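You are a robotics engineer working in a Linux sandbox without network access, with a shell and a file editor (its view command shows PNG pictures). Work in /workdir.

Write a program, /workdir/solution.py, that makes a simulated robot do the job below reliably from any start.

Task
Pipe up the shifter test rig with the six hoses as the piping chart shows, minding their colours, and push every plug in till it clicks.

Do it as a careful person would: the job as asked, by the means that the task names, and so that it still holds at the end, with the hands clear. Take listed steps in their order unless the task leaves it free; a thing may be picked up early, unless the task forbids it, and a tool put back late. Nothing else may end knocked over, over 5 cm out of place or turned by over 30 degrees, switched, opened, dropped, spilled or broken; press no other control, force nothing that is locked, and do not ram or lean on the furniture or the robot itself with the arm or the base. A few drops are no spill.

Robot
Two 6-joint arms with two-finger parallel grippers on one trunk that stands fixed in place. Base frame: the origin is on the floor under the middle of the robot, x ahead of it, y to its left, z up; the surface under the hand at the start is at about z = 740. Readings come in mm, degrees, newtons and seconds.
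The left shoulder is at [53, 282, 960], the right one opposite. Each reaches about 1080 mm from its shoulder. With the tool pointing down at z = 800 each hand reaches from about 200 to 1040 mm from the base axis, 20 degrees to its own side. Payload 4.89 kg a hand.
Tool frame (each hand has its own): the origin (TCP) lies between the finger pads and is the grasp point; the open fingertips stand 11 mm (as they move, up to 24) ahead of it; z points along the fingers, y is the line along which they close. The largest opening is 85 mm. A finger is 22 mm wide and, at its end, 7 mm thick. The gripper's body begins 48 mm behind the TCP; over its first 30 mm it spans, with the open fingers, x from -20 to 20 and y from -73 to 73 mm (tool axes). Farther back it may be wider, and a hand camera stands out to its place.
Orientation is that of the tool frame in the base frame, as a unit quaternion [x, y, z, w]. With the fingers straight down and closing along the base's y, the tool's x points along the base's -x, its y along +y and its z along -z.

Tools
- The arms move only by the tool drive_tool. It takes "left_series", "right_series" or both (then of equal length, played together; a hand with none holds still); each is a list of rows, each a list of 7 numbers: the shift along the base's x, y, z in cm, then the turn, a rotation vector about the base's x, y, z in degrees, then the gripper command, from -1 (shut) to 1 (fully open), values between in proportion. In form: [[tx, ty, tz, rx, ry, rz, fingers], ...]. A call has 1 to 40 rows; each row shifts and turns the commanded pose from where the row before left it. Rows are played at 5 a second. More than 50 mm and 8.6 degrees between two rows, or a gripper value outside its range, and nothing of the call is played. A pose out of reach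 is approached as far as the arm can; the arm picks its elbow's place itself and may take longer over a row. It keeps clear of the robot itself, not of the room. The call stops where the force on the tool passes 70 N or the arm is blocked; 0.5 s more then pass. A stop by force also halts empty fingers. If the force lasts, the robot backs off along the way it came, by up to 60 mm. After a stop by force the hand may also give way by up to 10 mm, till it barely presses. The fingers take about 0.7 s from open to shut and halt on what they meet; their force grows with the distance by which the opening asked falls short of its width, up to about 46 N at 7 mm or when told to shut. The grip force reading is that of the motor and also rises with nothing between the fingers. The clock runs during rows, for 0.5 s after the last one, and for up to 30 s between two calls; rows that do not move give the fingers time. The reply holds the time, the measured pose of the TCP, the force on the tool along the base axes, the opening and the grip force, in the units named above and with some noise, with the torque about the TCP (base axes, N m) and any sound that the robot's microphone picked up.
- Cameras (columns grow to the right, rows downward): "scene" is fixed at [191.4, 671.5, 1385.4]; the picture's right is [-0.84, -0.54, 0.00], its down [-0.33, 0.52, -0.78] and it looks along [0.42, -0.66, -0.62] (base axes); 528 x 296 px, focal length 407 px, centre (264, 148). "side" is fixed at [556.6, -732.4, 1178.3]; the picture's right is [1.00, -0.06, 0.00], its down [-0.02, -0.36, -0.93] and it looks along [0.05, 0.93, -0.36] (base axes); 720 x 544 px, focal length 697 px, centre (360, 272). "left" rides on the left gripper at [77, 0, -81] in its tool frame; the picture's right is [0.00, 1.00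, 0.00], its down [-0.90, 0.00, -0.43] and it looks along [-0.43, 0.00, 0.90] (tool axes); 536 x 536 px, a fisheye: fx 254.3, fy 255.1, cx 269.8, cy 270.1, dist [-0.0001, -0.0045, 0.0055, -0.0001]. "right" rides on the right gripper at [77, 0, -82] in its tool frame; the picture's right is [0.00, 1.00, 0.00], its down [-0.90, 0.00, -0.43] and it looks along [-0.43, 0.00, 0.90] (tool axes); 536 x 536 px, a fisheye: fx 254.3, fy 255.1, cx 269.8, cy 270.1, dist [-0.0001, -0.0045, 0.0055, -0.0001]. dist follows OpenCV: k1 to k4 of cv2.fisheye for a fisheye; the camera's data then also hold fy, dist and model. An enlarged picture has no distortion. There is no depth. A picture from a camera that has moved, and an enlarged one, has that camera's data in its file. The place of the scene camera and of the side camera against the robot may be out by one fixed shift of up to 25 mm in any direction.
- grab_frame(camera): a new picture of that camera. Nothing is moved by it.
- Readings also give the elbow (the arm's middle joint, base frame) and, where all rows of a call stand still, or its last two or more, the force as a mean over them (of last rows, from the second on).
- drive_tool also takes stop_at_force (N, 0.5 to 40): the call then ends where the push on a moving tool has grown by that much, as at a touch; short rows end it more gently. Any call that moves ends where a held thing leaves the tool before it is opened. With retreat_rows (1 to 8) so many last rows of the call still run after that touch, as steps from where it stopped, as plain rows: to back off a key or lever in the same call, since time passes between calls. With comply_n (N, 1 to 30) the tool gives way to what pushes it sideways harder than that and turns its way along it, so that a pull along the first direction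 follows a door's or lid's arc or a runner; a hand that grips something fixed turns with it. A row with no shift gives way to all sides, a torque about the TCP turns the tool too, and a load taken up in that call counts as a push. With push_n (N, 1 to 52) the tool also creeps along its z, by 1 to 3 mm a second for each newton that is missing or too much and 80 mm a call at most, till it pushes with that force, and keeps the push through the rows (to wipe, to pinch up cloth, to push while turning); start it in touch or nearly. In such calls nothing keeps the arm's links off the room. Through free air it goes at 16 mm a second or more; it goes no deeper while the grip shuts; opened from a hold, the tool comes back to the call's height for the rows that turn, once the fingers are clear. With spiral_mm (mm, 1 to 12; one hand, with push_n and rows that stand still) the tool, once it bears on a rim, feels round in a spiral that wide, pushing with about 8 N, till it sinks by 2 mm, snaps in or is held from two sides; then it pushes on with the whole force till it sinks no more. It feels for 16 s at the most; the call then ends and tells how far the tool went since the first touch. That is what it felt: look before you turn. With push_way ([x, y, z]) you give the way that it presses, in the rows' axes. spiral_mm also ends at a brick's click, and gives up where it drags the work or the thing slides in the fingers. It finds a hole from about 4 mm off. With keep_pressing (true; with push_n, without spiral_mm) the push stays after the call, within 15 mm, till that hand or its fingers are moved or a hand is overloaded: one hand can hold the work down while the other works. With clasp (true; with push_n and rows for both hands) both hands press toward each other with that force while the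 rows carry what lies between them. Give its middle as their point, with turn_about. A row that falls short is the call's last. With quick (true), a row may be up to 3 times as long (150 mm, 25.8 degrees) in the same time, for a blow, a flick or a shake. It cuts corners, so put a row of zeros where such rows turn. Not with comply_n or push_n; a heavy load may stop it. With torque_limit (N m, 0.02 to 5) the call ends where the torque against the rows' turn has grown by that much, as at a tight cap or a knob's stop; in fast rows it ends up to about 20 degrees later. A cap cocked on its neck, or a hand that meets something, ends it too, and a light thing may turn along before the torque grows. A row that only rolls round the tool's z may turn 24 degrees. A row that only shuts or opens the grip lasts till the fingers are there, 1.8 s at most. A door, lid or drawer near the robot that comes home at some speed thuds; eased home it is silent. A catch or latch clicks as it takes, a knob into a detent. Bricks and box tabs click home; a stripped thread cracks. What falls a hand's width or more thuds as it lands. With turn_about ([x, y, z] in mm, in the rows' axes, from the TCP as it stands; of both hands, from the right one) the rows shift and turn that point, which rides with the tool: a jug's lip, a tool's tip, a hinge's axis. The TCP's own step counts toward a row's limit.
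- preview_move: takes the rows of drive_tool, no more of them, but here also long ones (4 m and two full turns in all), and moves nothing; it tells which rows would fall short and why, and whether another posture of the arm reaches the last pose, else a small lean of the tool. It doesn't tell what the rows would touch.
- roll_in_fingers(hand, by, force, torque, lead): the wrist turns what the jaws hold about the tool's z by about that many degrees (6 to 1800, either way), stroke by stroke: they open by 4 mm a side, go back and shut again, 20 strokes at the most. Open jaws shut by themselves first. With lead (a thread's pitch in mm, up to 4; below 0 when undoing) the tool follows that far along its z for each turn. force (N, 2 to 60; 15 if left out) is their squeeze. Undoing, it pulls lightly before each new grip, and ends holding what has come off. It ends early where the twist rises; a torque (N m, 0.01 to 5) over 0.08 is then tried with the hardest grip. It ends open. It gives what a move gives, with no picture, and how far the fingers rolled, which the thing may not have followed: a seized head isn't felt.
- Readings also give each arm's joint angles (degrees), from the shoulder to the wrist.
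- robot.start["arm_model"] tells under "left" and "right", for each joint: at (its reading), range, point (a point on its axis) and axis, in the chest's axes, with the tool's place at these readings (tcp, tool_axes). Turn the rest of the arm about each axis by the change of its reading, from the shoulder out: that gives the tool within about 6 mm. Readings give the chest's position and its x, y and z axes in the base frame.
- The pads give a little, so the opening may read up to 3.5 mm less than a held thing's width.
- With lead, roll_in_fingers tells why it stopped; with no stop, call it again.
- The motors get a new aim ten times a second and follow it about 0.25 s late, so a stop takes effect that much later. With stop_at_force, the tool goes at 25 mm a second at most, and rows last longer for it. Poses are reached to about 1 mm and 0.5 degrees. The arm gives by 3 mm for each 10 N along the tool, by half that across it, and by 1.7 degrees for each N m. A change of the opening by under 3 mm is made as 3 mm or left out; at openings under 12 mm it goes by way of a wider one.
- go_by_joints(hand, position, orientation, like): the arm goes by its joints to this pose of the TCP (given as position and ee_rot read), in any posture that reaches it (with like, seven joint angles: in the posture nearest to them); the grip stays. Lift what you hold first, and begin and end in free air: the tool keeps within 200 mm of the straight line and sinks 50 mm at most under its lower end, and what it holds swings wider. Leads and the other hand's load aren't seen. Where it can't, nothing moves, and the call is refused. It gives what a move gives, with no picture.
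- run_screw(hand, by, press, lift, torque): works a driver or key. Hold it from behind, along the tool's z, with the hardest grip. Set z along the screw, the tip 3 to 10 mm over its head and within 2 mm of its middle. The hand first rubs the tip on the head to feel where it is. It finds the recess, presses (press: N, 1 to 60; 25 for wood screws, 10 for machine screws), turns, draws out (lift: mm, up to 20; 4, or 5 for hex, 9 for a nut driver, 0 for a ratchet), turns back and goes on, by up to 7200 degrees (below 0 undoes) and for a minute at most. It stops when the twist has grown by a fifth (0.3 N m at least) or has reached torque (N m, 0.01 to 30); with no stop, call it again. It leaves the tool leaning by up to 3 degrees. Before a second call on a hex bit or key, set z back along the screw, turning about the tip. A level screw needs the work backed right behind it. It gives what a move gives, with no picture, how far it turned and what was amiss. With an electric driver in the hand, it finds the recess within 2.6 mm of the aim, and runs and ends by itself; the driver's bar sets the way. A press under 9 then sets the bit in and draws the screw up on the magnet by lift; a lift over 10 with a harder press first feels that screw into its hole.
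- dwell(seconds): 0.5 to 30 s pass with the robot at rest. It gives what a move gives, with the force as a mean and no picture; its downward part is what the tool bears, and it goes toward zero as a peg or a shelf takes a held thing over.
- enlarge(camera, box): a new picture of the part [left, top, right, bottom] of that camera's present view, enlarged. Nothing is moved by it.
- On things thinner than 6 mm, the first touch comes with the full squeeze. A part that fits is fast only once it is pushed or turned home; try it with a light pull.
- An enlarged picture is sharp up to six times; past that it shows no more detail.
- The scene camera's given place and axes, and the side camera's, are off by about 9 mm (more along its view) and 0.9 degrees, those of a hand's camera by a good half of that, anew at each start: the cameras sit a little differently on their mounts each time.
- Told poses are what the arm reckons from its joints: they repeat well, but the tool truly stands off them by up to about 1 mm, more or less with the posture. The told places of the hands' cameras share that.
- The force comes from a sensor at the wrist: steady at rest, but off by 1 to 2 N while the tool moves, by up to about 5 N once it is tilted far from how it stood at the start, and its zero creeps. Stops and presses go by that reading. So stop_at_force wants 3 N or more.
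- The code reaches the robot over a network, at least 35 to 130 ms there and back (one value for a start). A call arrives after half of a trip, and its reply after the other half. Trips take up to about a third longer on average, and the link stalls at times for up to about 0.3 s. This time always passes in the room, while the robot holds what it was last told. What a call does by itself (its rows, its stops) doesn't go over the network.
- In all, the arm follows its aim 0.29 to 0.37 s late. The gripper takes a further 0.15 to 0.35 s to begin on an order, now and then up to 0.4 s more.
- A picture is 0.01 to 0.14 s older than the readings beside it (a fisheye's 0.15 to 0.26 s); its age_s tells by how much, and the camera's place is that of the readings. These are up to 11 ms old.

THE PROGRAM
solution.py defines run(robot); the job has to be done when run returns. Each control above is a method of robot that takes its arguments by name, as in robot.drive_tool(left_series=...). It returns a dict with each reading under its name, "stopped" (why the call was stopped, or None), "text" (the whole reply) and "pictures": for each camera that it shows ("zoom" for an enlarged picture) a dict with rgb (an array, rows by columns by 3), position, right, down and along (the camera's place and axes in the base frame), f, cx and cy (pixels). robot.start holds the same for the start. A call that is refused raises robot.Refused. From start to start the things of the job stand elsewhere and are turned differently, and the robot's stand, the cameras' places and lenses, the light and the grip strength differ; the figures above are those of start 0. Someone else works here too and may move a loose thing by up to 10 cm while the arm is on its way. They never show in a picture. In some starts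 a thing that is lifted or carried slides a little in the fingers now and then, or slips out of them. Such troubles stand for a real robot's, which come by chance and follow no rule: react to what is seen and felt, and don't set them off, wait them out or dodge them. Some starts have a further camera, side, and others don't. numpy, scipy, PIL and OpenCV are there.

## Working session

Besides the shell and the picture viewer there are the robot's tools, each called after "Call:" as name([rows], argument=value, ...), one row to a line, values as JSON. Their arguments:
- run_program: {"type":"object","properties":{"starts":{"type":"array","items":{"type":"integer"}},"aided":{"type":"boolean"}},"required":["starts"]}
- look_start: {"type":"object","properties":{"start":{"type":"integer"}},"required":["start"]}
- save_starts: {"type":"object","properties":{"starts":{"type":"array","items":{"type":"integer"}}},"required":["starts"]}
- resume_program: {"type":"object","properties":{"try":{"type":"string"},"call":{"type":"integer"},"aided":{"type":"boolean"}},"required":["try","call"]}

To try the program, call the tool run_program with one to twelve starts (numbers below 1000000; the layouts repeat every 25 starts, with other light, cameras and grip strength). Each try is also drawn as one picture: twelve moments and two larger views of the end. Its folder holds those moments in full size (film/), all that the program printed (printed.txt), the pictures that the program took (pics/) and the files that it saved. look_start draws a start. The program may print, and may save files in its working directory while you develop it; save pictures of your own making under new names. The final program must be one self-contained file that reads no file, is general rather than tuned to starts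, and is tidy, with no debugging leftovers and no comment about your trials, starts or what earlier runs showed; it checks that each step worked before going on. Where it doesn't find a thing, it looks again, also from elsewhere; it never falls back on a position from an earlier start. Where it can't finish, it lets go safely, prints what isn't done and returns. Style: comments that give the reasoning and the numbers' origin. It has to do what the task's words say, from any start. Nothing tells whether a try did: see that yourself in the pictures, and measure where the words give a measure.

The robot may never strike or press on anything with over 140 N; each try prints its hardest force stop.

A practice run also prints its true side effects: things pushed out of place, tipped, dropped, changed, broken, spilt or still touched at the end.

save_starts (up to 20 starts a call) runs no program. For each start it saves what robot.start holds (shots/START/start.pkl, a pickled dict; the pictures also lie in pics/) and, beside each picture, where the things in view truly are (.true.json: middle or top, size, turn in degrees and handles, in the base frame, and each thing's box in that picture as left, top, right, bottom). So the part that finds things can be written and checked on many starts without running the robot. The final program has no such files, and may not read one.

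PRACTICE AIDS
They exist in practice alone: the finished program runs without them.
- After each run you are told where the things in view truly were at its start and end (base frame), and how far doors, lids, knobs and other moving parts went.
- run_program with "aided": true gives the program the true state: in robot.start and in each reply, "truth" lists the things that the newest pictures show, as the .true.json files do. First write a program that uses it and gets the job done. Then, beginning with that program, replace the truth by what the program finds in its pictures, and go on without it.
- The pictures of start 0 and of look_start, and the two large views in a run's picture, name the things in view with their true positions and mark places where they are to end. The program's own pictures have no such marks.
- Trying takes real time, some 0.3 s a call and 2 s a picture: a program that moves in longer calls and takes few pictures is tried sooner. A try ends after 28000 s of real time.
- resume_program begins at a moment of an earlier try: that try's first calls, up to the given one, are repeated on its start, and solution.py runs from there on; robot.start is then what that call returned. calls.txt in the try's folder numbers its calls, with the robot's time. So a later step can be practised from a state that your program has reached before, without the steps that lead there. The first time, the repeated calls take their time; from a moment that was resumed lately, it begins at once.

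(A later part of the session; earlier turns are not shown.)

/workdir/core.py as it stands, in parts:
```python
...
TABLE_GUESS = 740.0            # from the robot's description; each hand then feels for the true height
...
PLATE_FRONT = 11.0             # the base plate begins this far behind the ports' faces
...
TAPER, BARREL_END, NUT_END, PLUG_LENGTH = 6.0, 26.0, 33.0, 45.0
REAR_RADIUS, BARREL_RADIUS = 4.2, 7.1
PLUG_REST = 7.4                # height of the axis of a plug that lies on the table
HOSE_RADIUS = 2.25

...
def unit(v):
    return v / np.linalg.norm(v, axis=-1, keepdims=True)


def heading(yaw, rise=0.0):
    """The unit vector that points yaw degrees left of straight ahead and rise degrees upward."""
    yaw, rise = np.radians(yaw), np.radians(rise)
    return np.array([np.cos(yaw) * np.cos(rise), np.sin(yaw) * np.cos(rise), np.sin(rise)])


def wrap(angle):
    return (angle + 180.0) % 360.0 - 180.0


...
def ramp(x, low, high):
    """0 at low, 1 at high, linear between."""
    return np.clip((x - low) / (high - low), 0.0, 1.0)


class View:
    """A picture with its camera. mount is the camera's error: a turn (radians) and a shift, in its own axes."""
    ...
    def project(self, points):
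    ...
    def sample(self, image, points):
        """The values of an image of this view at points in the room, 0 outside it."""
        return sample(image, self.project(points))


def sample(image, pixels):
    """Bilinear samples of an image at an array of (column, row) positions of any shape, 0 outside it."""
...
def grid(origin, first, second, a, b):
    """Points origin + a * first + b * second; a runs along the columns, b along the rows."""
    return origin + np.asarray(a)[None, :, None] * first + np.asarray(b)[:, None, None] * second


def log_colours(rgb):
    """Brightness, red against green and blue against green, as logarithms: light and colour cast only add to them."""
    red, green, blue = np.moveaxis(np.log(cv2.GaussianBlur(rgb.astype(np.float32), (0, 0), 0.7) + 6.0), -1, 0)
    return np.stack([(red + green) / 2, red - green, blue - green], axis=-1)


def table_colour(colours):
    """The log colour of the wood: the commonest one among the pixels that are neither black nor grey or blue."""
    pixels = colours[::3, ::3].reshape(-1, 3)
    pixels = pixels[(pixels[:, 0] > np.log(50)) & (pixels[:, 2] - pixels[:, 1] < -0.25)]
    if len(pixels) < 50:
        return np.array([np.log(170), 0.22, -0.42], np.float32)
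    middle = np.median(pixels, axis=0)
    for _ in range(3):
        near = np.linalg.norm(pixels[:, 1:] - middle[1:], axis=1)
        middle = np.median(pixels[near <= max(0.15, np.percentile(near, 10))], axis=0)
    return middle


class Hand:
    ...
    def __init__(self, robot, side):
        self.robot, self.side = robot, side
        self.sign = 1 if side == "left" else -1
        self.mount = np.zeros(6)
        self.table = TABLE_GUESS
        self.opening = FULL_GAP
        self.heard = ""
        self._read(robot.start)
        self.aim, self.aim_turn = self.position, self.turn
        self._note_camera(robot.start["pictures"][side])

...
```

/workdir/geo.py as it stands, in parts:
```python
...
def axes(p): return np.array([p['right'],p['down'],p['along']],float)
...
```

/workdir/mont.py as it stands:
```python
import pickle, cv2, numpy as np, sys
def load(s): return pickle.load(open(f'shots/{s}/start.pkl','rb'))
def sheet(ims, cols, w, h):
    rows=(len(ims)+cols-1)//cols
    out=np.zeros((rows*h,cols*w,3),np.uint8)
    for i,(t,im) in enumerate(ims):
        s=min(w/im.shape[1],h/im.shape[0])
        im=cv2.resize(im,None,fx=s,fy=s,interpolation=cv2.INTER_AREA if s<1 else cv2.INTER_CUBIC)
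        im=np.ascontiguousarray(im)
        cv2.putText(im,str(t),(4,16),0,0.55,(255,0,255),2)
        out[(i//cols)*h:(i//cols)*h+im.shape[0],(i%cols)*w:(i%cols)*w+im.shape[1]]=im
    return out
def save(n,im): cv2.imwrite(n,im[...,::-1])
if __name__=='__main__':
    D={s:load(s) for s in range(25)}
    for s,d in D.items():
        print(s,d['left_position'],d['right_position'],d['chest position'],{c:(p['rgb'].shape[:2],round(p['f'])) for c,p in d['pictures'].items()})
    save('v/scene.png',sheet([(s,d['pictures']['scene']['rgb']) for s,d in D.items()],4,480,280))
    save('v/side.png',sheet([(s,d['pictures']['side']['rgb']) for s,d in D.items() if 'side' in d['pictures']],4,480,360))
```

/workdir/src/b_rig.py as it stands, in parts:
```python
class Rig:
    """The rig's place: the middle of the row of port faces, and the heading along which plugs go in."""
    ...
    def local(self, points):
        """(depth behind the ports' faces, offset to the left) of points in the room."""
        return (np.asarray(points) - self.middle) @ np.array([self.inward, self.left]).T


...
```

View /workdir/v/a.png

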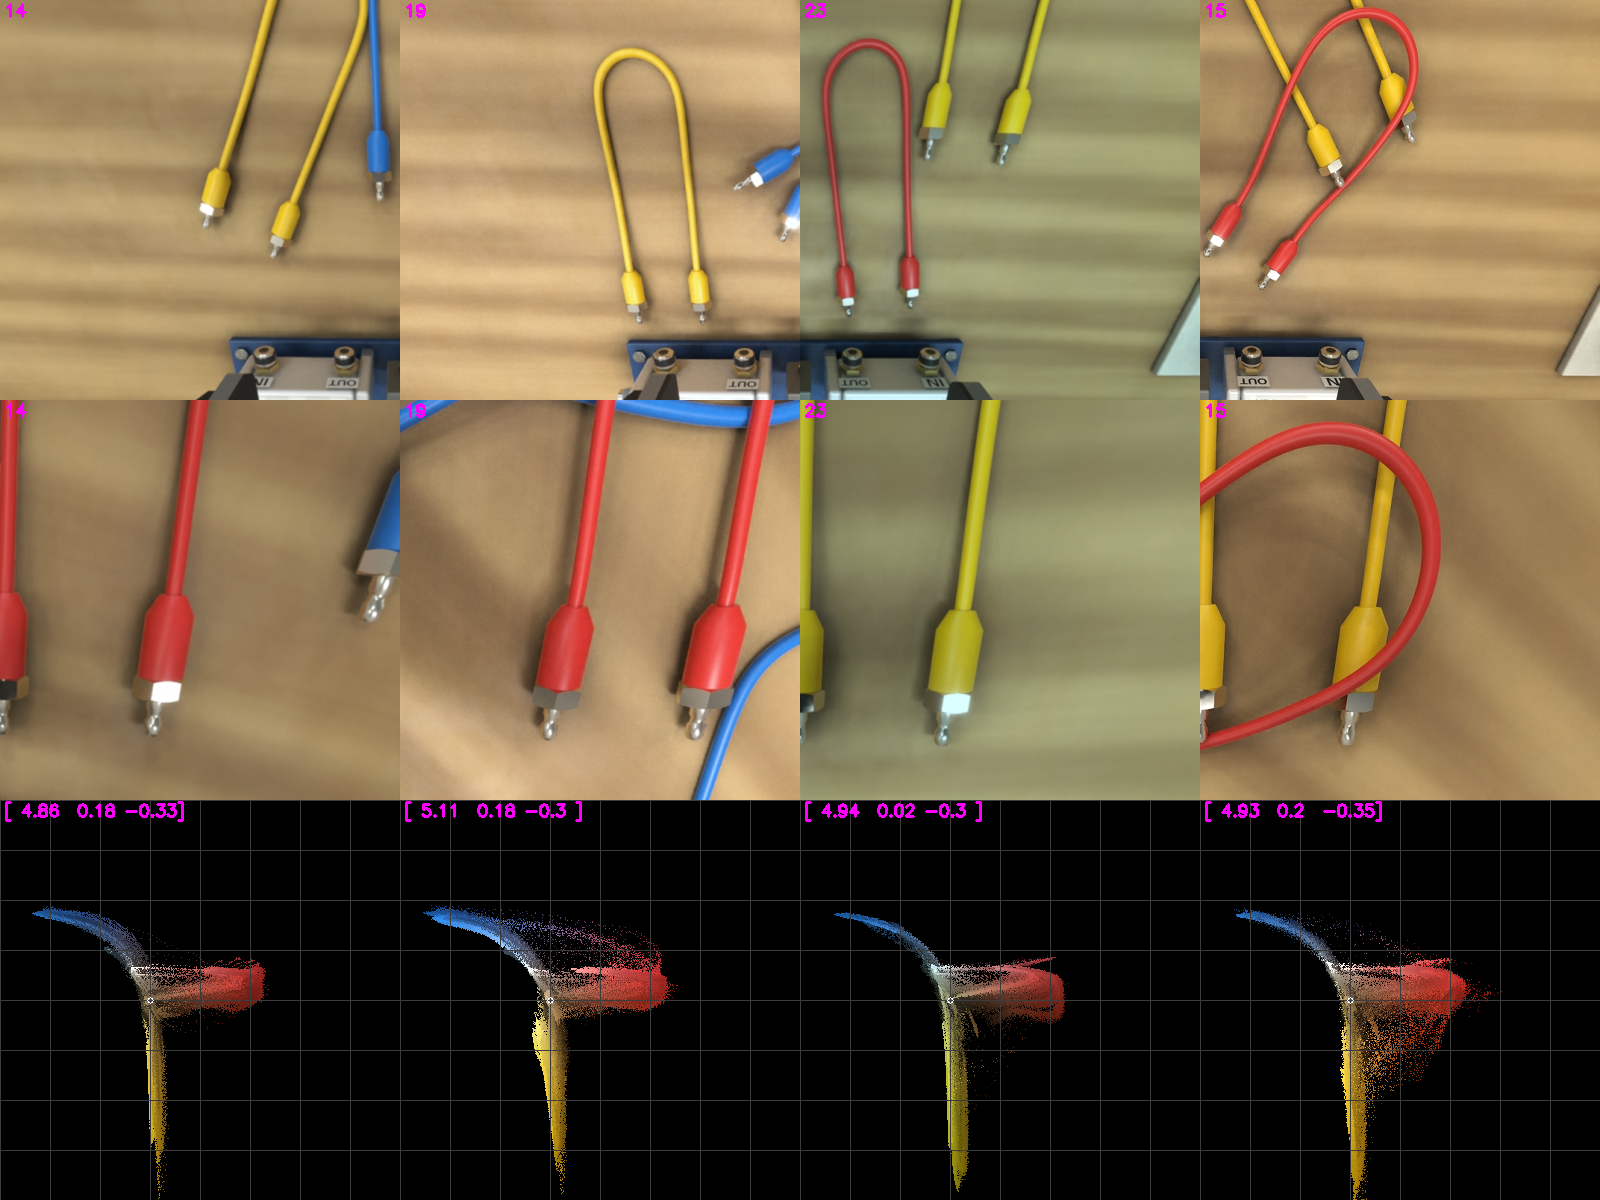

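```bash
cd /workdir; python3 - <<'E'
s=open('src/a_base.py').read()
s=s.replace("(pixels[:, 2] - pixels[:, 1] < -0.25)]","(pixels[:, 2] - pixels[:, 1] < -0.12)]")
s=s.replace("""        self.table = TABLE_GUESS
""","""        self.table = TABLE_GUESS
        self.wood = table_colour(log_colours(robot.start["pictures"][side]["rgb"]))
        self.rig = None
""")
open('src/a_base.py','w').write(s)
E
cat > src/c_hose.py <<'E'

COLOURS = ("red", "yellow", "blue")


def hose_colours(rgb, wood):
    """For each pixel, how surely (0 to 1) it is red, yellow and blue hose, judged against the wood's colour.

    Against the wood, red is about +1.0 in red-green, yellow -1.2 in blue-green, and blue 1.7 in their difference,
    where white and steel reach 0.7. Each ramp lies about halfway; near-black pixels have no usable colour.
    """
    colours = log_colours(rgb)
    red, blue = colours[..., 1] - wood[1], colours[..., 2] - wood[2]
    lit = ramp(cv2.GaussianBlur(rgb, (0, 0), 1.0).max(axis=-1).astype(np.float32), 22.0, 40.0)
    maps = [ramp(red, 0.3, 0.6), ramp(-blue - 1.3 * np.maximum(red, -0.1), 0.22, 0.55), ramp(blue - red, 0.85, 1.25)]
    return (np.stack(maps, axis=-1) * lit[..., None]).astype(np.float32)


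class Plug:
    """A plug: its colour, the point where the hose enters it, and the heading of its nipple."""

    def __init__(self, colour, rear, yaw, rise=0.0):
        self.colour, self.rear, self.yaw, self.rise = colour, np.array(rear, float), wrap(yaw), rise
        self.axis, self.side = heading(yaw, rise), heading(yaw + 90)
        self.frame = np.array([self.axis, self.side, np.cross(self.axis, self.side)])
        self.middle = self.point(BARREL_END / 2)

    def point(self, along):
        return self.rear + np.multiply.outer(along, self.axis)

    def values(self):
        return np.r_[self.middle, self.yaw, self.rise]

    def with_values(self, values):
        return Plug(self.colour, values[:3] - BARREL_END / 2 * heading(*values[3:]), *values[3:])

    def moved(self, old_pose, new_pose):
        """Where it is after the hand that holds it went from one (position, turn) to another."""
        swing = new_pose[1] * old_pose[1].inv()
        axis = swing.apply(self.axis)
        return Plug(self.colour, new_pose[0] + swing.apply(self.rear - old_pose[0]),
                    np.degrees(np.arctan2(axis[1], axis[0])), np.degrees(np.arcsin(axis[2])))

    def outline(self, view):
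        """Points along the coloured part's outline, in the plug's own frame, and the outward normals in the picture."""
        turns = np.linspace(0, 2 * np.pi, 36, endpoint=False)
        rings = np.concatenate([np.column_stack([np.full(36, along), radius * np.cos(turns), radius * np.sin(turns)])
                                for along, radius in ((0, REAR_RADIUS), (TAPER, BARREL_RADIUS), (BARREL_END, BARREL_RADIUS))])
        pixels = view.project(self.rear + rings @ self.frame)
        hull = cv2.convexHull(pixels.astype(np.float32), returnPoints=False).ravel()
        points, normals = [], []
        for a, b in zip(hull, np.roll(hull, -1)):
            count = max(1, int(np.linalg.norm(rings[b] - rings[a]) / 1.2))
            normal = unit((pixels[b] - pixels[a])[::-1] * [1, -1])
            normal = normal * np.sign(normal @ (pixels[a] - pixels.mean(axis=0)))
            points += [rings[a] + (rings[b] - rings[a]) * (k + 0.5) / count for k in range(count)]
            normals += [normal] * count
        points, normals = np.array(points), np.array(normals)
        free = (points[:, 0] > 0.5) | (abs(points[:, 1]) > HOSE_RADIUS + 0.7)       # the hose hides the rest
        return points[free], normals[free]


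def fit_plug(plug, sights, spread, first_reach=6.0):
    """Fit a plug's coloured outline to the colour edges in [(view, hose colour maps)].

    spread is how far (x, y, z, yaw, rise) may be expected to differ from the plug given. Returns the fitted plug
    and the share of the outline that lies on an edge in the worst view.
    """
    own = COLOURS.index(plug.colour)
    prior = values = plug.values()
    for reach in (first_reach, first_reach, 3.0, 2.0, 1.2, 1.0):
        steps, width = np.arange(-reach - 1, reach + 1.01, 0.125), 8
        now, matches = plug.with_values(values), []
        for view, maps in sights:
            points, normals = now.outline(view)
            scale = np.linalg.norm(view.project(now.middle + view.axes[0]) - view.project(now.middle))
            pixels = view.project(now.rear + points @ now.frame)
            profiles = sample(maps, pixels[:, None] + normals[:, None] * steps[:, None] * scale)
            mine, other = profiles[..., own], np.delete(profiles, own, axis=-1).max(axis=-1)
            sums = np.cumsum(mine, axis=1)
            drop = (2 * sums[:, width:-width] - sums[:, :-2 * width] - sums[:, 2 * width:]) / width
            where = steps[width:-width] + 0.0625
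            best = (drop * (1 - 0.3 * (where / reach) ** 2)).argmax(axis=1)
            rows = np.arange(len(best))
            # An edge against another hose may be that hose's edge, so it is left out.
            hidden = other[rows, best + width + 5] > 0.5
            good = (drop[rows, best] > 0.4) & ~hidden
            edges = pixels + normals * where[best, None] * scale
            matches.append((view, points[good], normals[good] / scale, edges[good], max((~hidden).sum(), len(best) / 2)))

        def misses(trial):
            moved = plug.with_values(trial)
            return [((view.project(moved.rear + points @ moved.frame) - edges) * normals).sum(axis=1)
                    for view, points, normals, edges, _ in matches]

        def cost(trial):       # neighbouring edge points err together, so each counts for little
            edge = np.concatenate(misses(trial)) / (0.15 * reach + 0.1)
            return np.r_[edge / np.sqrt(1 + abs(edge)), (trial - prior) / spread]

        values = least_squares(cost, values, max_nfev=8).x
    share = min((abs(miss) < 0.6).sum() / match[4] for miss, match in zip(misses(values), matches))
    return plug.with_values(values), share


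def plug_templates():
    """For headings 10 degrees apart, at 1 mm a pixel: the areas inside a plug, on its hose, on its nut and beside it."""
    x, y = np.meshgrid(np.arange(-26.0, 27), np.arange(-26.0, 27))
    for yaw in range(-180, 180, 10):
        c, s = heading(yaw)[:2]
        along, across = x * c + y * s + BARREL_END / 2, abs(y * c - x * s)
        radius = np.interp(along, [0, TAPER], [REAR_RADIUS, BARREL_RADIUS])
        areas = [(along > 1) & (along < BARREL_END - 1.5) & (across < radius - 1.2),
                 (along > -11) & (along < -2) & (across < 1.6),
                 (along > BARREL_END + 2) & (along < NUT_END + 2) & (across < 5),
                 (along > -7) & (along < BARREL_END) & (abs(across - np.where(along < -1, 3.5, radius) - 3) < 1.3)]
        yield yaw, [(area / area.sum()).astype(np.float32) for area in areas]


PLUG_TEMPLATES = list(plug_templates())


class TableMap:
    """One picture laid onto the level at which plugs lie, at 1 mm a pixel, with x along the columns."""

    def __init__(self, view, hand, low, high):
        self.view, self.level = view, hand.table + PLUG_REST
        self.origin = np.array([low[0], low[1], self.level])
        self.points = grid(self.origin, heading(0), heading(90), np.arange(high[0] - low[0]), np.arange(high[1] - low[1]))
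        self.colours = view.sample(hose_colours(view.rgb, hand.wood), self.points)
        depth, offset = np.moveaxis(hand.rig.local(self.points), -1, 0)
        self.colours[depth > PLATE_FRONT + 20] = 0                                   # the chart has all three colours
        self.colours[(depth > PLATE_FRONT - 3) & (abs(offset) < 310), 2] = 0         # and the plate is blue

    def pixel(self, points):
        """Where points of any height appear in the map."""
        rays = np.asarray(points, float) - self.view.position
        level = self.view.position + rays * ((self.level - self.view.position[2]) / rays[..., 2:])
        return (level - self.origin)[..., :2]

    def find_plugs(self, colour):
        """Thick patches of a colour with a hose at one end and none at the other, the clearest first."""
        own = np.ascontiguousarray(self.colours[..., COLOURS.index(colour)])
        covered = np.maximum(own, 0.75 * self.colours.max(axis=-1))                  # another hose may lie across it
        thick = cv2.blur(covered, (9, 9)) * (cv2.blur(own, (11, 11)) > 0.4)
        labels, _ = ndimage.label(ndimage.binary_dilation(thick > 0.78, iterations=4))
        found = []
        for box in ndimage.find_objects(labels):
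            box = tuple(slice(max(s.start - 26, 0), s.stop + 26) for s in box)
            scores = []
            for _, (inside, hose, nut, beside) in PLUG_TEMPLATES:
                fill = cv2.filter2D(covered[box], -1, inside, borderType=cv2.BORDER_CONSTANT)
                rest = cv2.filter2D(own[box], -1, 0.3 * (inside + hose) - 0.5 * nut - 0.4 * beside, borderType=cv2.BORDER_CONSTANT)
                scores.append(np.where(fill > 0.8, 0.4 * fill + rest, 0.0))
            best, which = np.max(scores, axis=0), np.argmax(scores, axis=0)
            for row, column in zip(*np.nonzero((best == ndimage.maximum_filter(best, 13)) & (best > 0.55))):
                found.append((best[row, column], self.points[box][row, column], PLUG_TEMPLATES[which[row, column]][0]))
        plugs = []
        for score, middle, yaw in sorted(found, key=lambda f: -f[0]):
            if all(np.linalg.norm(middle - p.middle) > 12 for p in plugs):
                plugs.append(Plug(colour, middle - BARREL_END / 2 * heading(yaw), yaw))
                plugs[-1].score = score
        return plugs

    def trace(self, plug, others):
        """Follow a plug's hose to one of the other plugs: (that plug, the hose's points), or (None, what was followed).

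        A beam of paths advances 4 mm a step. Bends cost, so a path keeps straight on where hoses cross.
        """
        own = self.colours[..., COLOURS.index(plug.colour)]
        ridge = cv2.GaussianBlur(np.maximum(own, 0.6 * self.colours.max(axis=-1)), (0, 0), 1.3)
        start, behind = self.pixel(plug.point(np.array([0.0, -5.0])))
        ends = [self.pixel(p.point(np.array([0.0, 5.0]))) for p in others]
        paths = start + np.linspace(-3, 3, 7)[:, None, None] * plug.side[:2]
        angles, costs = np.full(7, np.arctan2(*(behind - start)[::-1])), np.zeros(7)
        bends, best, sure = np.radians([-24, -15, -8, -3, 0, 3, 8, 15, 24]), (np.inf, None, None), paths[3]
        for count in range(1, 100):
            new_angles = (angles[:, None] + bends).ravel()
            parent = np.repeat(np.arange(len(angles)), len(bends))
            tips = paths[parent, -1] + 4.0 * np.column_stack([np.cos(new_angles), np.sin(new_angles)])
            new_costs = costs[parent] + 0.85 - np.minimum(sample(ridge, tips), 0.85) + np.tile(2.0 * bends ** 2, len(angles))
            order = np.argsort(new_costs)
            cells = np.column_stack([tips / 2.0, new_angles / 0.15]).round()[order]
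            keep = order[np.sort(np.unique(cells, axis=0, return_index=True)[1])[:250]]
            paths = np.concatenate([paths[parent[keep]], tips[keep, None]], axis=1)
            angles, costs = new_angles[keep], new_costs[keep]
            if costs[0] < 0.5 + 0.12 * count:
                sure = paths[0]
            for other, (rear, ahead) in zip(others, ends):
                there = (np.linalg.norm(paths[:, -1] - rear, axis=1) < 5) & (np.cos(angles - np.arctan2(*(ahead - rear)[::-1])) > 0.7)
                if there.any() and count * 4 > 0.7 * HOSE_LENGTH:
                    cost = costs[there].min() + (abs(count * 4 - HOSE_LENGTH) / 25) ** 2
                    if cost < min(best[0], 20.0):
                        best = (cost, other, paths[there][0])
        path = sure if best[1] is None else best[2]
        return best[1], self.origin + np.column_stack([path, np.zeros(len(path))])

E
sed -i 's/^HOSE_RADIUS = 2.25/HOSE_RADIUS, HOSE_LENGTH = 2.25, 300.0/' src/a_base.py
cat src/a_base.py src/b_rig.py src/c_hose.py > core.py; cat > t6.py <<'E'
from mont import *
from core import *
import time, types
def drawmap(M,plugs,paths=()):
    im=M.view.sample(M.view.rgb,M.points).copy()
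    for p in paths: cv2.polylines(im,[np.round(M.pixel(p)).astype(np.int32)],False,(255,255,255),1)
    for p in plugs:
        a,b=np.round(M.pixel(p.point(np.array([0,45.])))).astype(int); cv2.line(im,tuple(map(int,a)),tuple(map(int,b)),(0,0,0),1); cv2.circle(im,tuple(map(int,a)),2,(0,255,0),-1)
    return np.ascontiguousarray(im.transpose(1,0,2)[::-1,::-1])
if __name__=='__main__':
  ims=[]
  for s in (0,14,19,23,12,15):
    D=pickle.load(open(f'v/data{s}.pkl','rb')); st=load(s)
    for h in('left','right'):
        d=D[h]; sg=1 if h=='left' else -1
        hand=types.SimpleNamespace(table=d['table'],rig=Rig(*d['rig']),wood=table_colour(log_colours(d['fish']['rgb'])))
        v=View(d['fish'],d['mount']); c=v.position; t=time.time()
        M=TableMap(v,hand,np.round(c[:2]-[200,270]),np.round(c[:2]+[190,270]))
        P=[];paths=[];L=[]
        for col in COLOURS:
            p=M.find_plugs(col); P+=p
            for a in p:
                o,path=M.trace(a,[b for b in p if b is not a]); paths.append(path); L.append(len(path)*4 if o else -len(path)*4)
        print(s,h,[round(float(p.score),2) for p in P],L,round(time.time()-t,1))
        if s in (19,12,15): ims.append((s,drawmap(M,P,paths)))
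        for T,pics in d['plugs']:
            near=min([p for p in P if p.colour in T['name']],key=lambda p:np.linalg.norm(p.point(22.5)-T['centre']))
            t=time.time()
            f,share=fit_plug(near,[(View(p,d['mount']),hose_colours(p['rgb'],hand.wood)) for p in pics],np.array([10,10,8,20,10.]))
            print('   ',T['name'][0],np.round(near.point(22.5)-T['centre'],1),np.round(f.point(22.5)-T['centre'],1),round(wrap(f.yaw-T['yaw']-90),1),round(f.rise,1),T['tilt']-90,round(f.middle[2]-hand.table,1),round(share,2),round(time.time()-t,2))
  save('v/a.png',sheet(ims,3,540,390))
E
python3 t6.py
```

```text
0 left [0.99, 0.98, 0.95, 0.87, 0.96, 0.94, 0.96, 0.95] [304, 304, 304, 308, 304, 304, 312, 312] 1.9
    y [-1.8  1.2  0.3] [ 1.4  1.1 -0.2] -0.2 3.7 1 6.3 0.93 0.09
    y [-1.8  1.2  0.3] [ 0.9  1.2 -0.3] -0.0 3.7 1 6.2 0.96 0.09
    y [-1.8  1.2  0.3] [ 1.   1.3 -0.4] -0.1 4.0 1 6.0 0.94 0.08
0 right [0.99, 0.99, 0.97, 0.96, 0.99, 0.98, 0.95, 0.84] [316, 316, 308, 312, 304, 304, -92, -16] 1.9
    r [-0.1  1.2  0.2] [-1.3  0.7 -0.4] -0.4 3.0 1 6.3 0.81 0.09
    r [-1.1  0.2  0.2] [-1.2  1.2 -1.3] 0.3 3.6 1 5.3 0.87 0.09
14 left [0.98, 0.98, 0.95, 0.91, 0.98, 0.96, 0.97, 0.96] [308, 304, 304, 304, 304, 304, 304, 304] 1.9
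    r [-2.1 -0.2  0.3] [-0.8  1.1 -0. ] -0.4 3.2 1 6.6 0.9 0.08
    b [-1.6  2.6  0.3] [-0.8  1.7  0.1] 0.3 3.6 1 6.6 0.87 0.08
    y [-2.5  2.   0.3] [-0.6  1.3  0.3] 0.2 3.6 1 6.8 0.84 0.08
14 right [0.98, 0.97, 0.99, 0.98, 1.0, 0.98, 0.97, 0.92] [312, 308, 308, 308, 304, 308, 308, 308] 1.8
    b [-2.5 -2.   0.4] [-1.7 -0.3 -0.4] 0.0 3.9 1 6.0 0.91 0.09
    r [-2.6 -2.4  0.4] [-1.7 -0.6 -0.1] -0.6 2.9 1 6.4 0.94 0.09
19 left [1.0, 0.99, 0.94, 0.93, 0.99, 0.96, 0.94, 0.92] [304, 304, -128, -68, 304, 304, 308, 308] 1.9
    y [-2.6 -1.6  0.1] [-0.8 -2.2 -0.6] 0.1 2.9 1 6.2 0.83 0.08
    y [-2.6 -2.6  0.1] [-1.1 -2.3 -0.7] 0.2 3.3 1 6.0 0.81 0.08
    y [-2.6 -2.6  0.1] [-1.  -2.5 -0.9] 0.2 2.9 1 5.9 0.81 0.08
19 right [0.95, 0.91, 0.87, 0.86, 0.95, 0.91, 0.88] [312, 312, 312, 312, 308, -16, 308] 1.7
    b [-1.2  0.8 -2. ] [-0.4  0.9 -0.1] -178.6 12.3 8 7.2 0.67 0.08
    r [ 0.3  1.1 -2. ] [-0.3 -0.5 -1. ] -0.9 -4.7 -5 9.2 0.97 0.08
23 left [0.98, 0.98, 0.96, 0.93, 0.99, 0.95, 0.93, 0.91] [312, 312, 308, 308, 304, 304, 308, 308] 1.9
    y [-1.5 -1.   0. ] [ 0.4 -1.1 -0.9] -0.4 3.2 1 6.0 0.9 0.09
    y [-0.5 -1.   0. ] [ 0.5 -1.  -0.7] -0.5 3.1 1 6.2 0.9 0.08
    y [-1.5 -1.   0. ] [ 0.3 -1.2 -0.5] -0.4 3.0 1 6.4 0.9 0.09
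23 right [1.0, 0.98, 0.97, 0.96, 0.98, 0.97, 0.89] [304, 304, 304, 304, 312, 312, -48] 1.6
    r [-2.6  0.4 -0.1] [-1.   0.9 -0.9] -0.4 2.8 1 6.1 0.83 0.09
    b [-0.1 -0.8 -0.1] [-1.3 -0.1 -0.3] 0.3 4.7 1 6.4 0.83 0.09
12 left [0.97, 0.97, 0.9, 0.83, 0.96, 0.88, 0.96, 0.94] [304, 304, -116, -56, 304, 304, 308, 308] 1.9
    r [-1.5  0.   0.4] [-0.7 -0.8 -0.4] -0.6 3.1 1 6.1 0.83 0.08
    y [-2.8  0.2  0.4] [-1.1 -0.8  0. ] 0.1 4.0 1 6.4 0.97 0.08
    y [-3.8  0.2  0.4] [-1.2 -0.8 -0.2] -0.7 3.7 1 6.2 0.94 0.08
12 right [0.99, 0.99, 0.98, 0.94, 0.99, 0.99, 0.97, 0.96] [316, 316, 304, 304, 316, 316, 316, 316] 1.8
    r [ 0.3  0.1 -1.3] [-0.  -0.3 -1.5] 0.0 1.5 -1 7.0 0.97 0.08
    r [ 0.3  0.1 -1.3] [ 0.2 -0.5 -1. ] 0.3 3.8 1 7.1 0.96 0.08
15 left [0.99, 0.99, 0.91, 0.91, 0.98, 0.95, 0.98, 0.96] [320, 320, -96, -176, 304, 304, 312, 312] 1.9
    r [-0.8 -0.8  0. ] [-0.4  0.4 -0.2] -0.3 2.9 1 6.7 0.96 0.09
    b [-0.6 -2.6  0. ] [-0.5 -0.1 -0.3] 0.3 3.0 1 6.6 0.86 0.08
    y [-2.8 -4.2  0. ] [-0.5  0.1 -1. ] 0.4 0.6 1 6.3 0.77 0.08
15 right [0.98, 0.97, 0.98, 0.98, 1.0, 0.98, 0.93, 0.88] [312, 312, 304, 304, 308, 308, 312, 312] 1.8
    r [-0.1 -1.8 -0.7] [-0.2  0.3 -1.2] -0.0 1.3 -1 6.7 0.94 0.08
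    b [-0.1 -1.2  0.3] [0.2 1.2 0.4] 0.4 4.9 1 6.7 0.86 0.08
```

View /workdir/v/a.png

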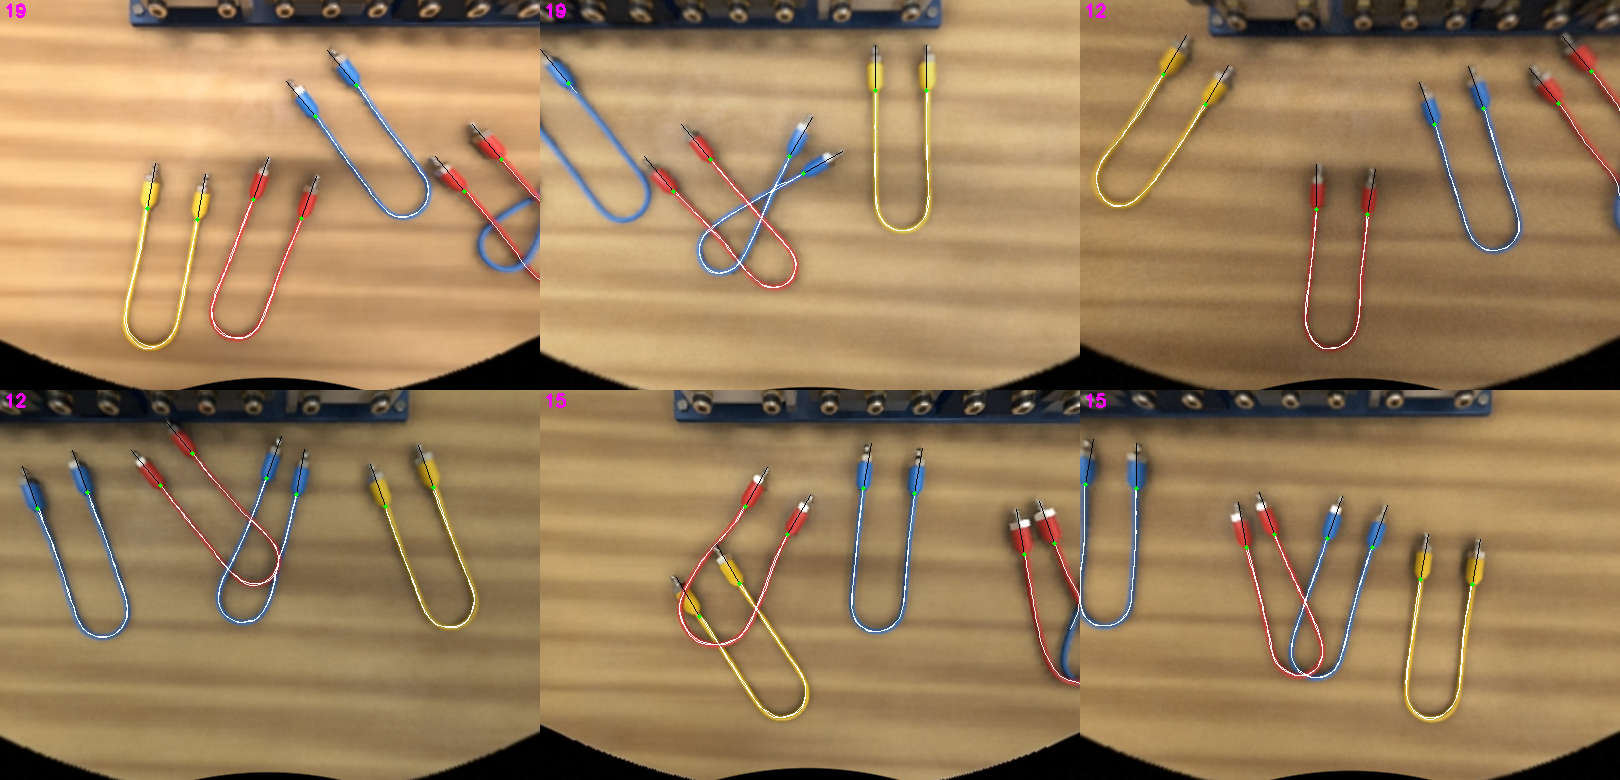

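```bash
cd /workdir; cat > t7.py <<'E'
from mont import *
import core
from core import *
S=[]
for s in (0,14,19,23,12,15):
    D=pickle.load(open(f'v/data{s}.pkl','rb'))
    for h in('left','right'):
        d=D[h]; wood=table_colour(log_colours(d['fish']['rgb']))
        for T,pics in d['plugs'][1:]:
            if T['tilt']!=91: continue
            yaw=T['yaw']+90; p=Plug(T['name'].split()[0],np.array(T['centre'])-22.5*heading(yaw),yaw,1)
            S.append((p,[(View(q,d['mount']),hose_colours(q['rgb'],wood)) for q in pics],d['table']))
def ev(v,show=False):
    core.REAR_RADIUS,core.TAPER,core.BARREL_RADIUS,core.BARREL_END=v
    R=[(fit_plug(p,V,np.array([10,10,8,20,10.]),3.0),t) for p,V,t in S]
    print(v,'rise',np.round([np.mean([r[0][0].rise for r in R]),np.std([r[0][0].rise for r in R])],2),'z',np.round([np.mean([r[0][0].middle[2]-r[1] for r in R]),np.std([r[0][0].middle[2]-r[1] for r in R])],2),'share',round(np.mean([r[0][1] for r in R]),3))
    return R
for v in [(4.2,6,7.1,26),(4.2,6,7.4,26),(4.2,6,7.4,26.5),(3.9,6,7.3,26),(4.5,6,7.3,26),(4.2,5,7.3,26),(4.2,7,7.3,26)]: R=ev(v)
R=ev((4.2,6,7.1,26)); ims=[]
for k in (0,3,7):
  for j in (0,1):
    f=R[k][0][0]; v=S[k][1][j][0]; im=cv2.resize(v.rgb,None,fx=3,fy=3,interpolation=cv2.INTER_CUBIC)
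    pts,n=f.outline(v)
    for q in v.project(f.rear+pts@f.frame)*3+1: cv2.circle(im,(int(q[0]),int(q[1])),1,(0,255,0),-1)
    c=(v.project(f.point(17.))*3).astype(int); ims.append((k,im[c[1]-300:c[1]+300,c[0]-150:c[0]+150]))
save('v/a.png',sheet(ims,6,300,600))
E
python3 t7.py
```

```text
(4.2, 6, 7.1, 26) rise [3.39 0.77] z [6.33 0.39] share 0.888
(4.2, 6, 7.4, 26) rise [3.82 1.43] z [6.14 0.36] share 0.839
(4.2, 6, 7.4, 26.5) rise [5.52 2.2 ] z [6.07 0.39] share 0.749
(3.9, 6, 7.3, 26) rise [2.77 1.12] z [6.25 0.39] share 0.897
(4.5, 6, 7.3, 26) rise [4.23 1.33] z [6.15 0.39] share 0.831
(4.2, 5, 7.3, 26) rise [4.56 1.35] z [6.11 0.39] share 0.844
(4.2, 7, 7.3, 26) rise [2.49 0.86] z [6.26 0.41] share 0.878
(4.2, 6, 7.1, 26) rise [3.39 0.77] z [6.33 0.39] share 0.888
```

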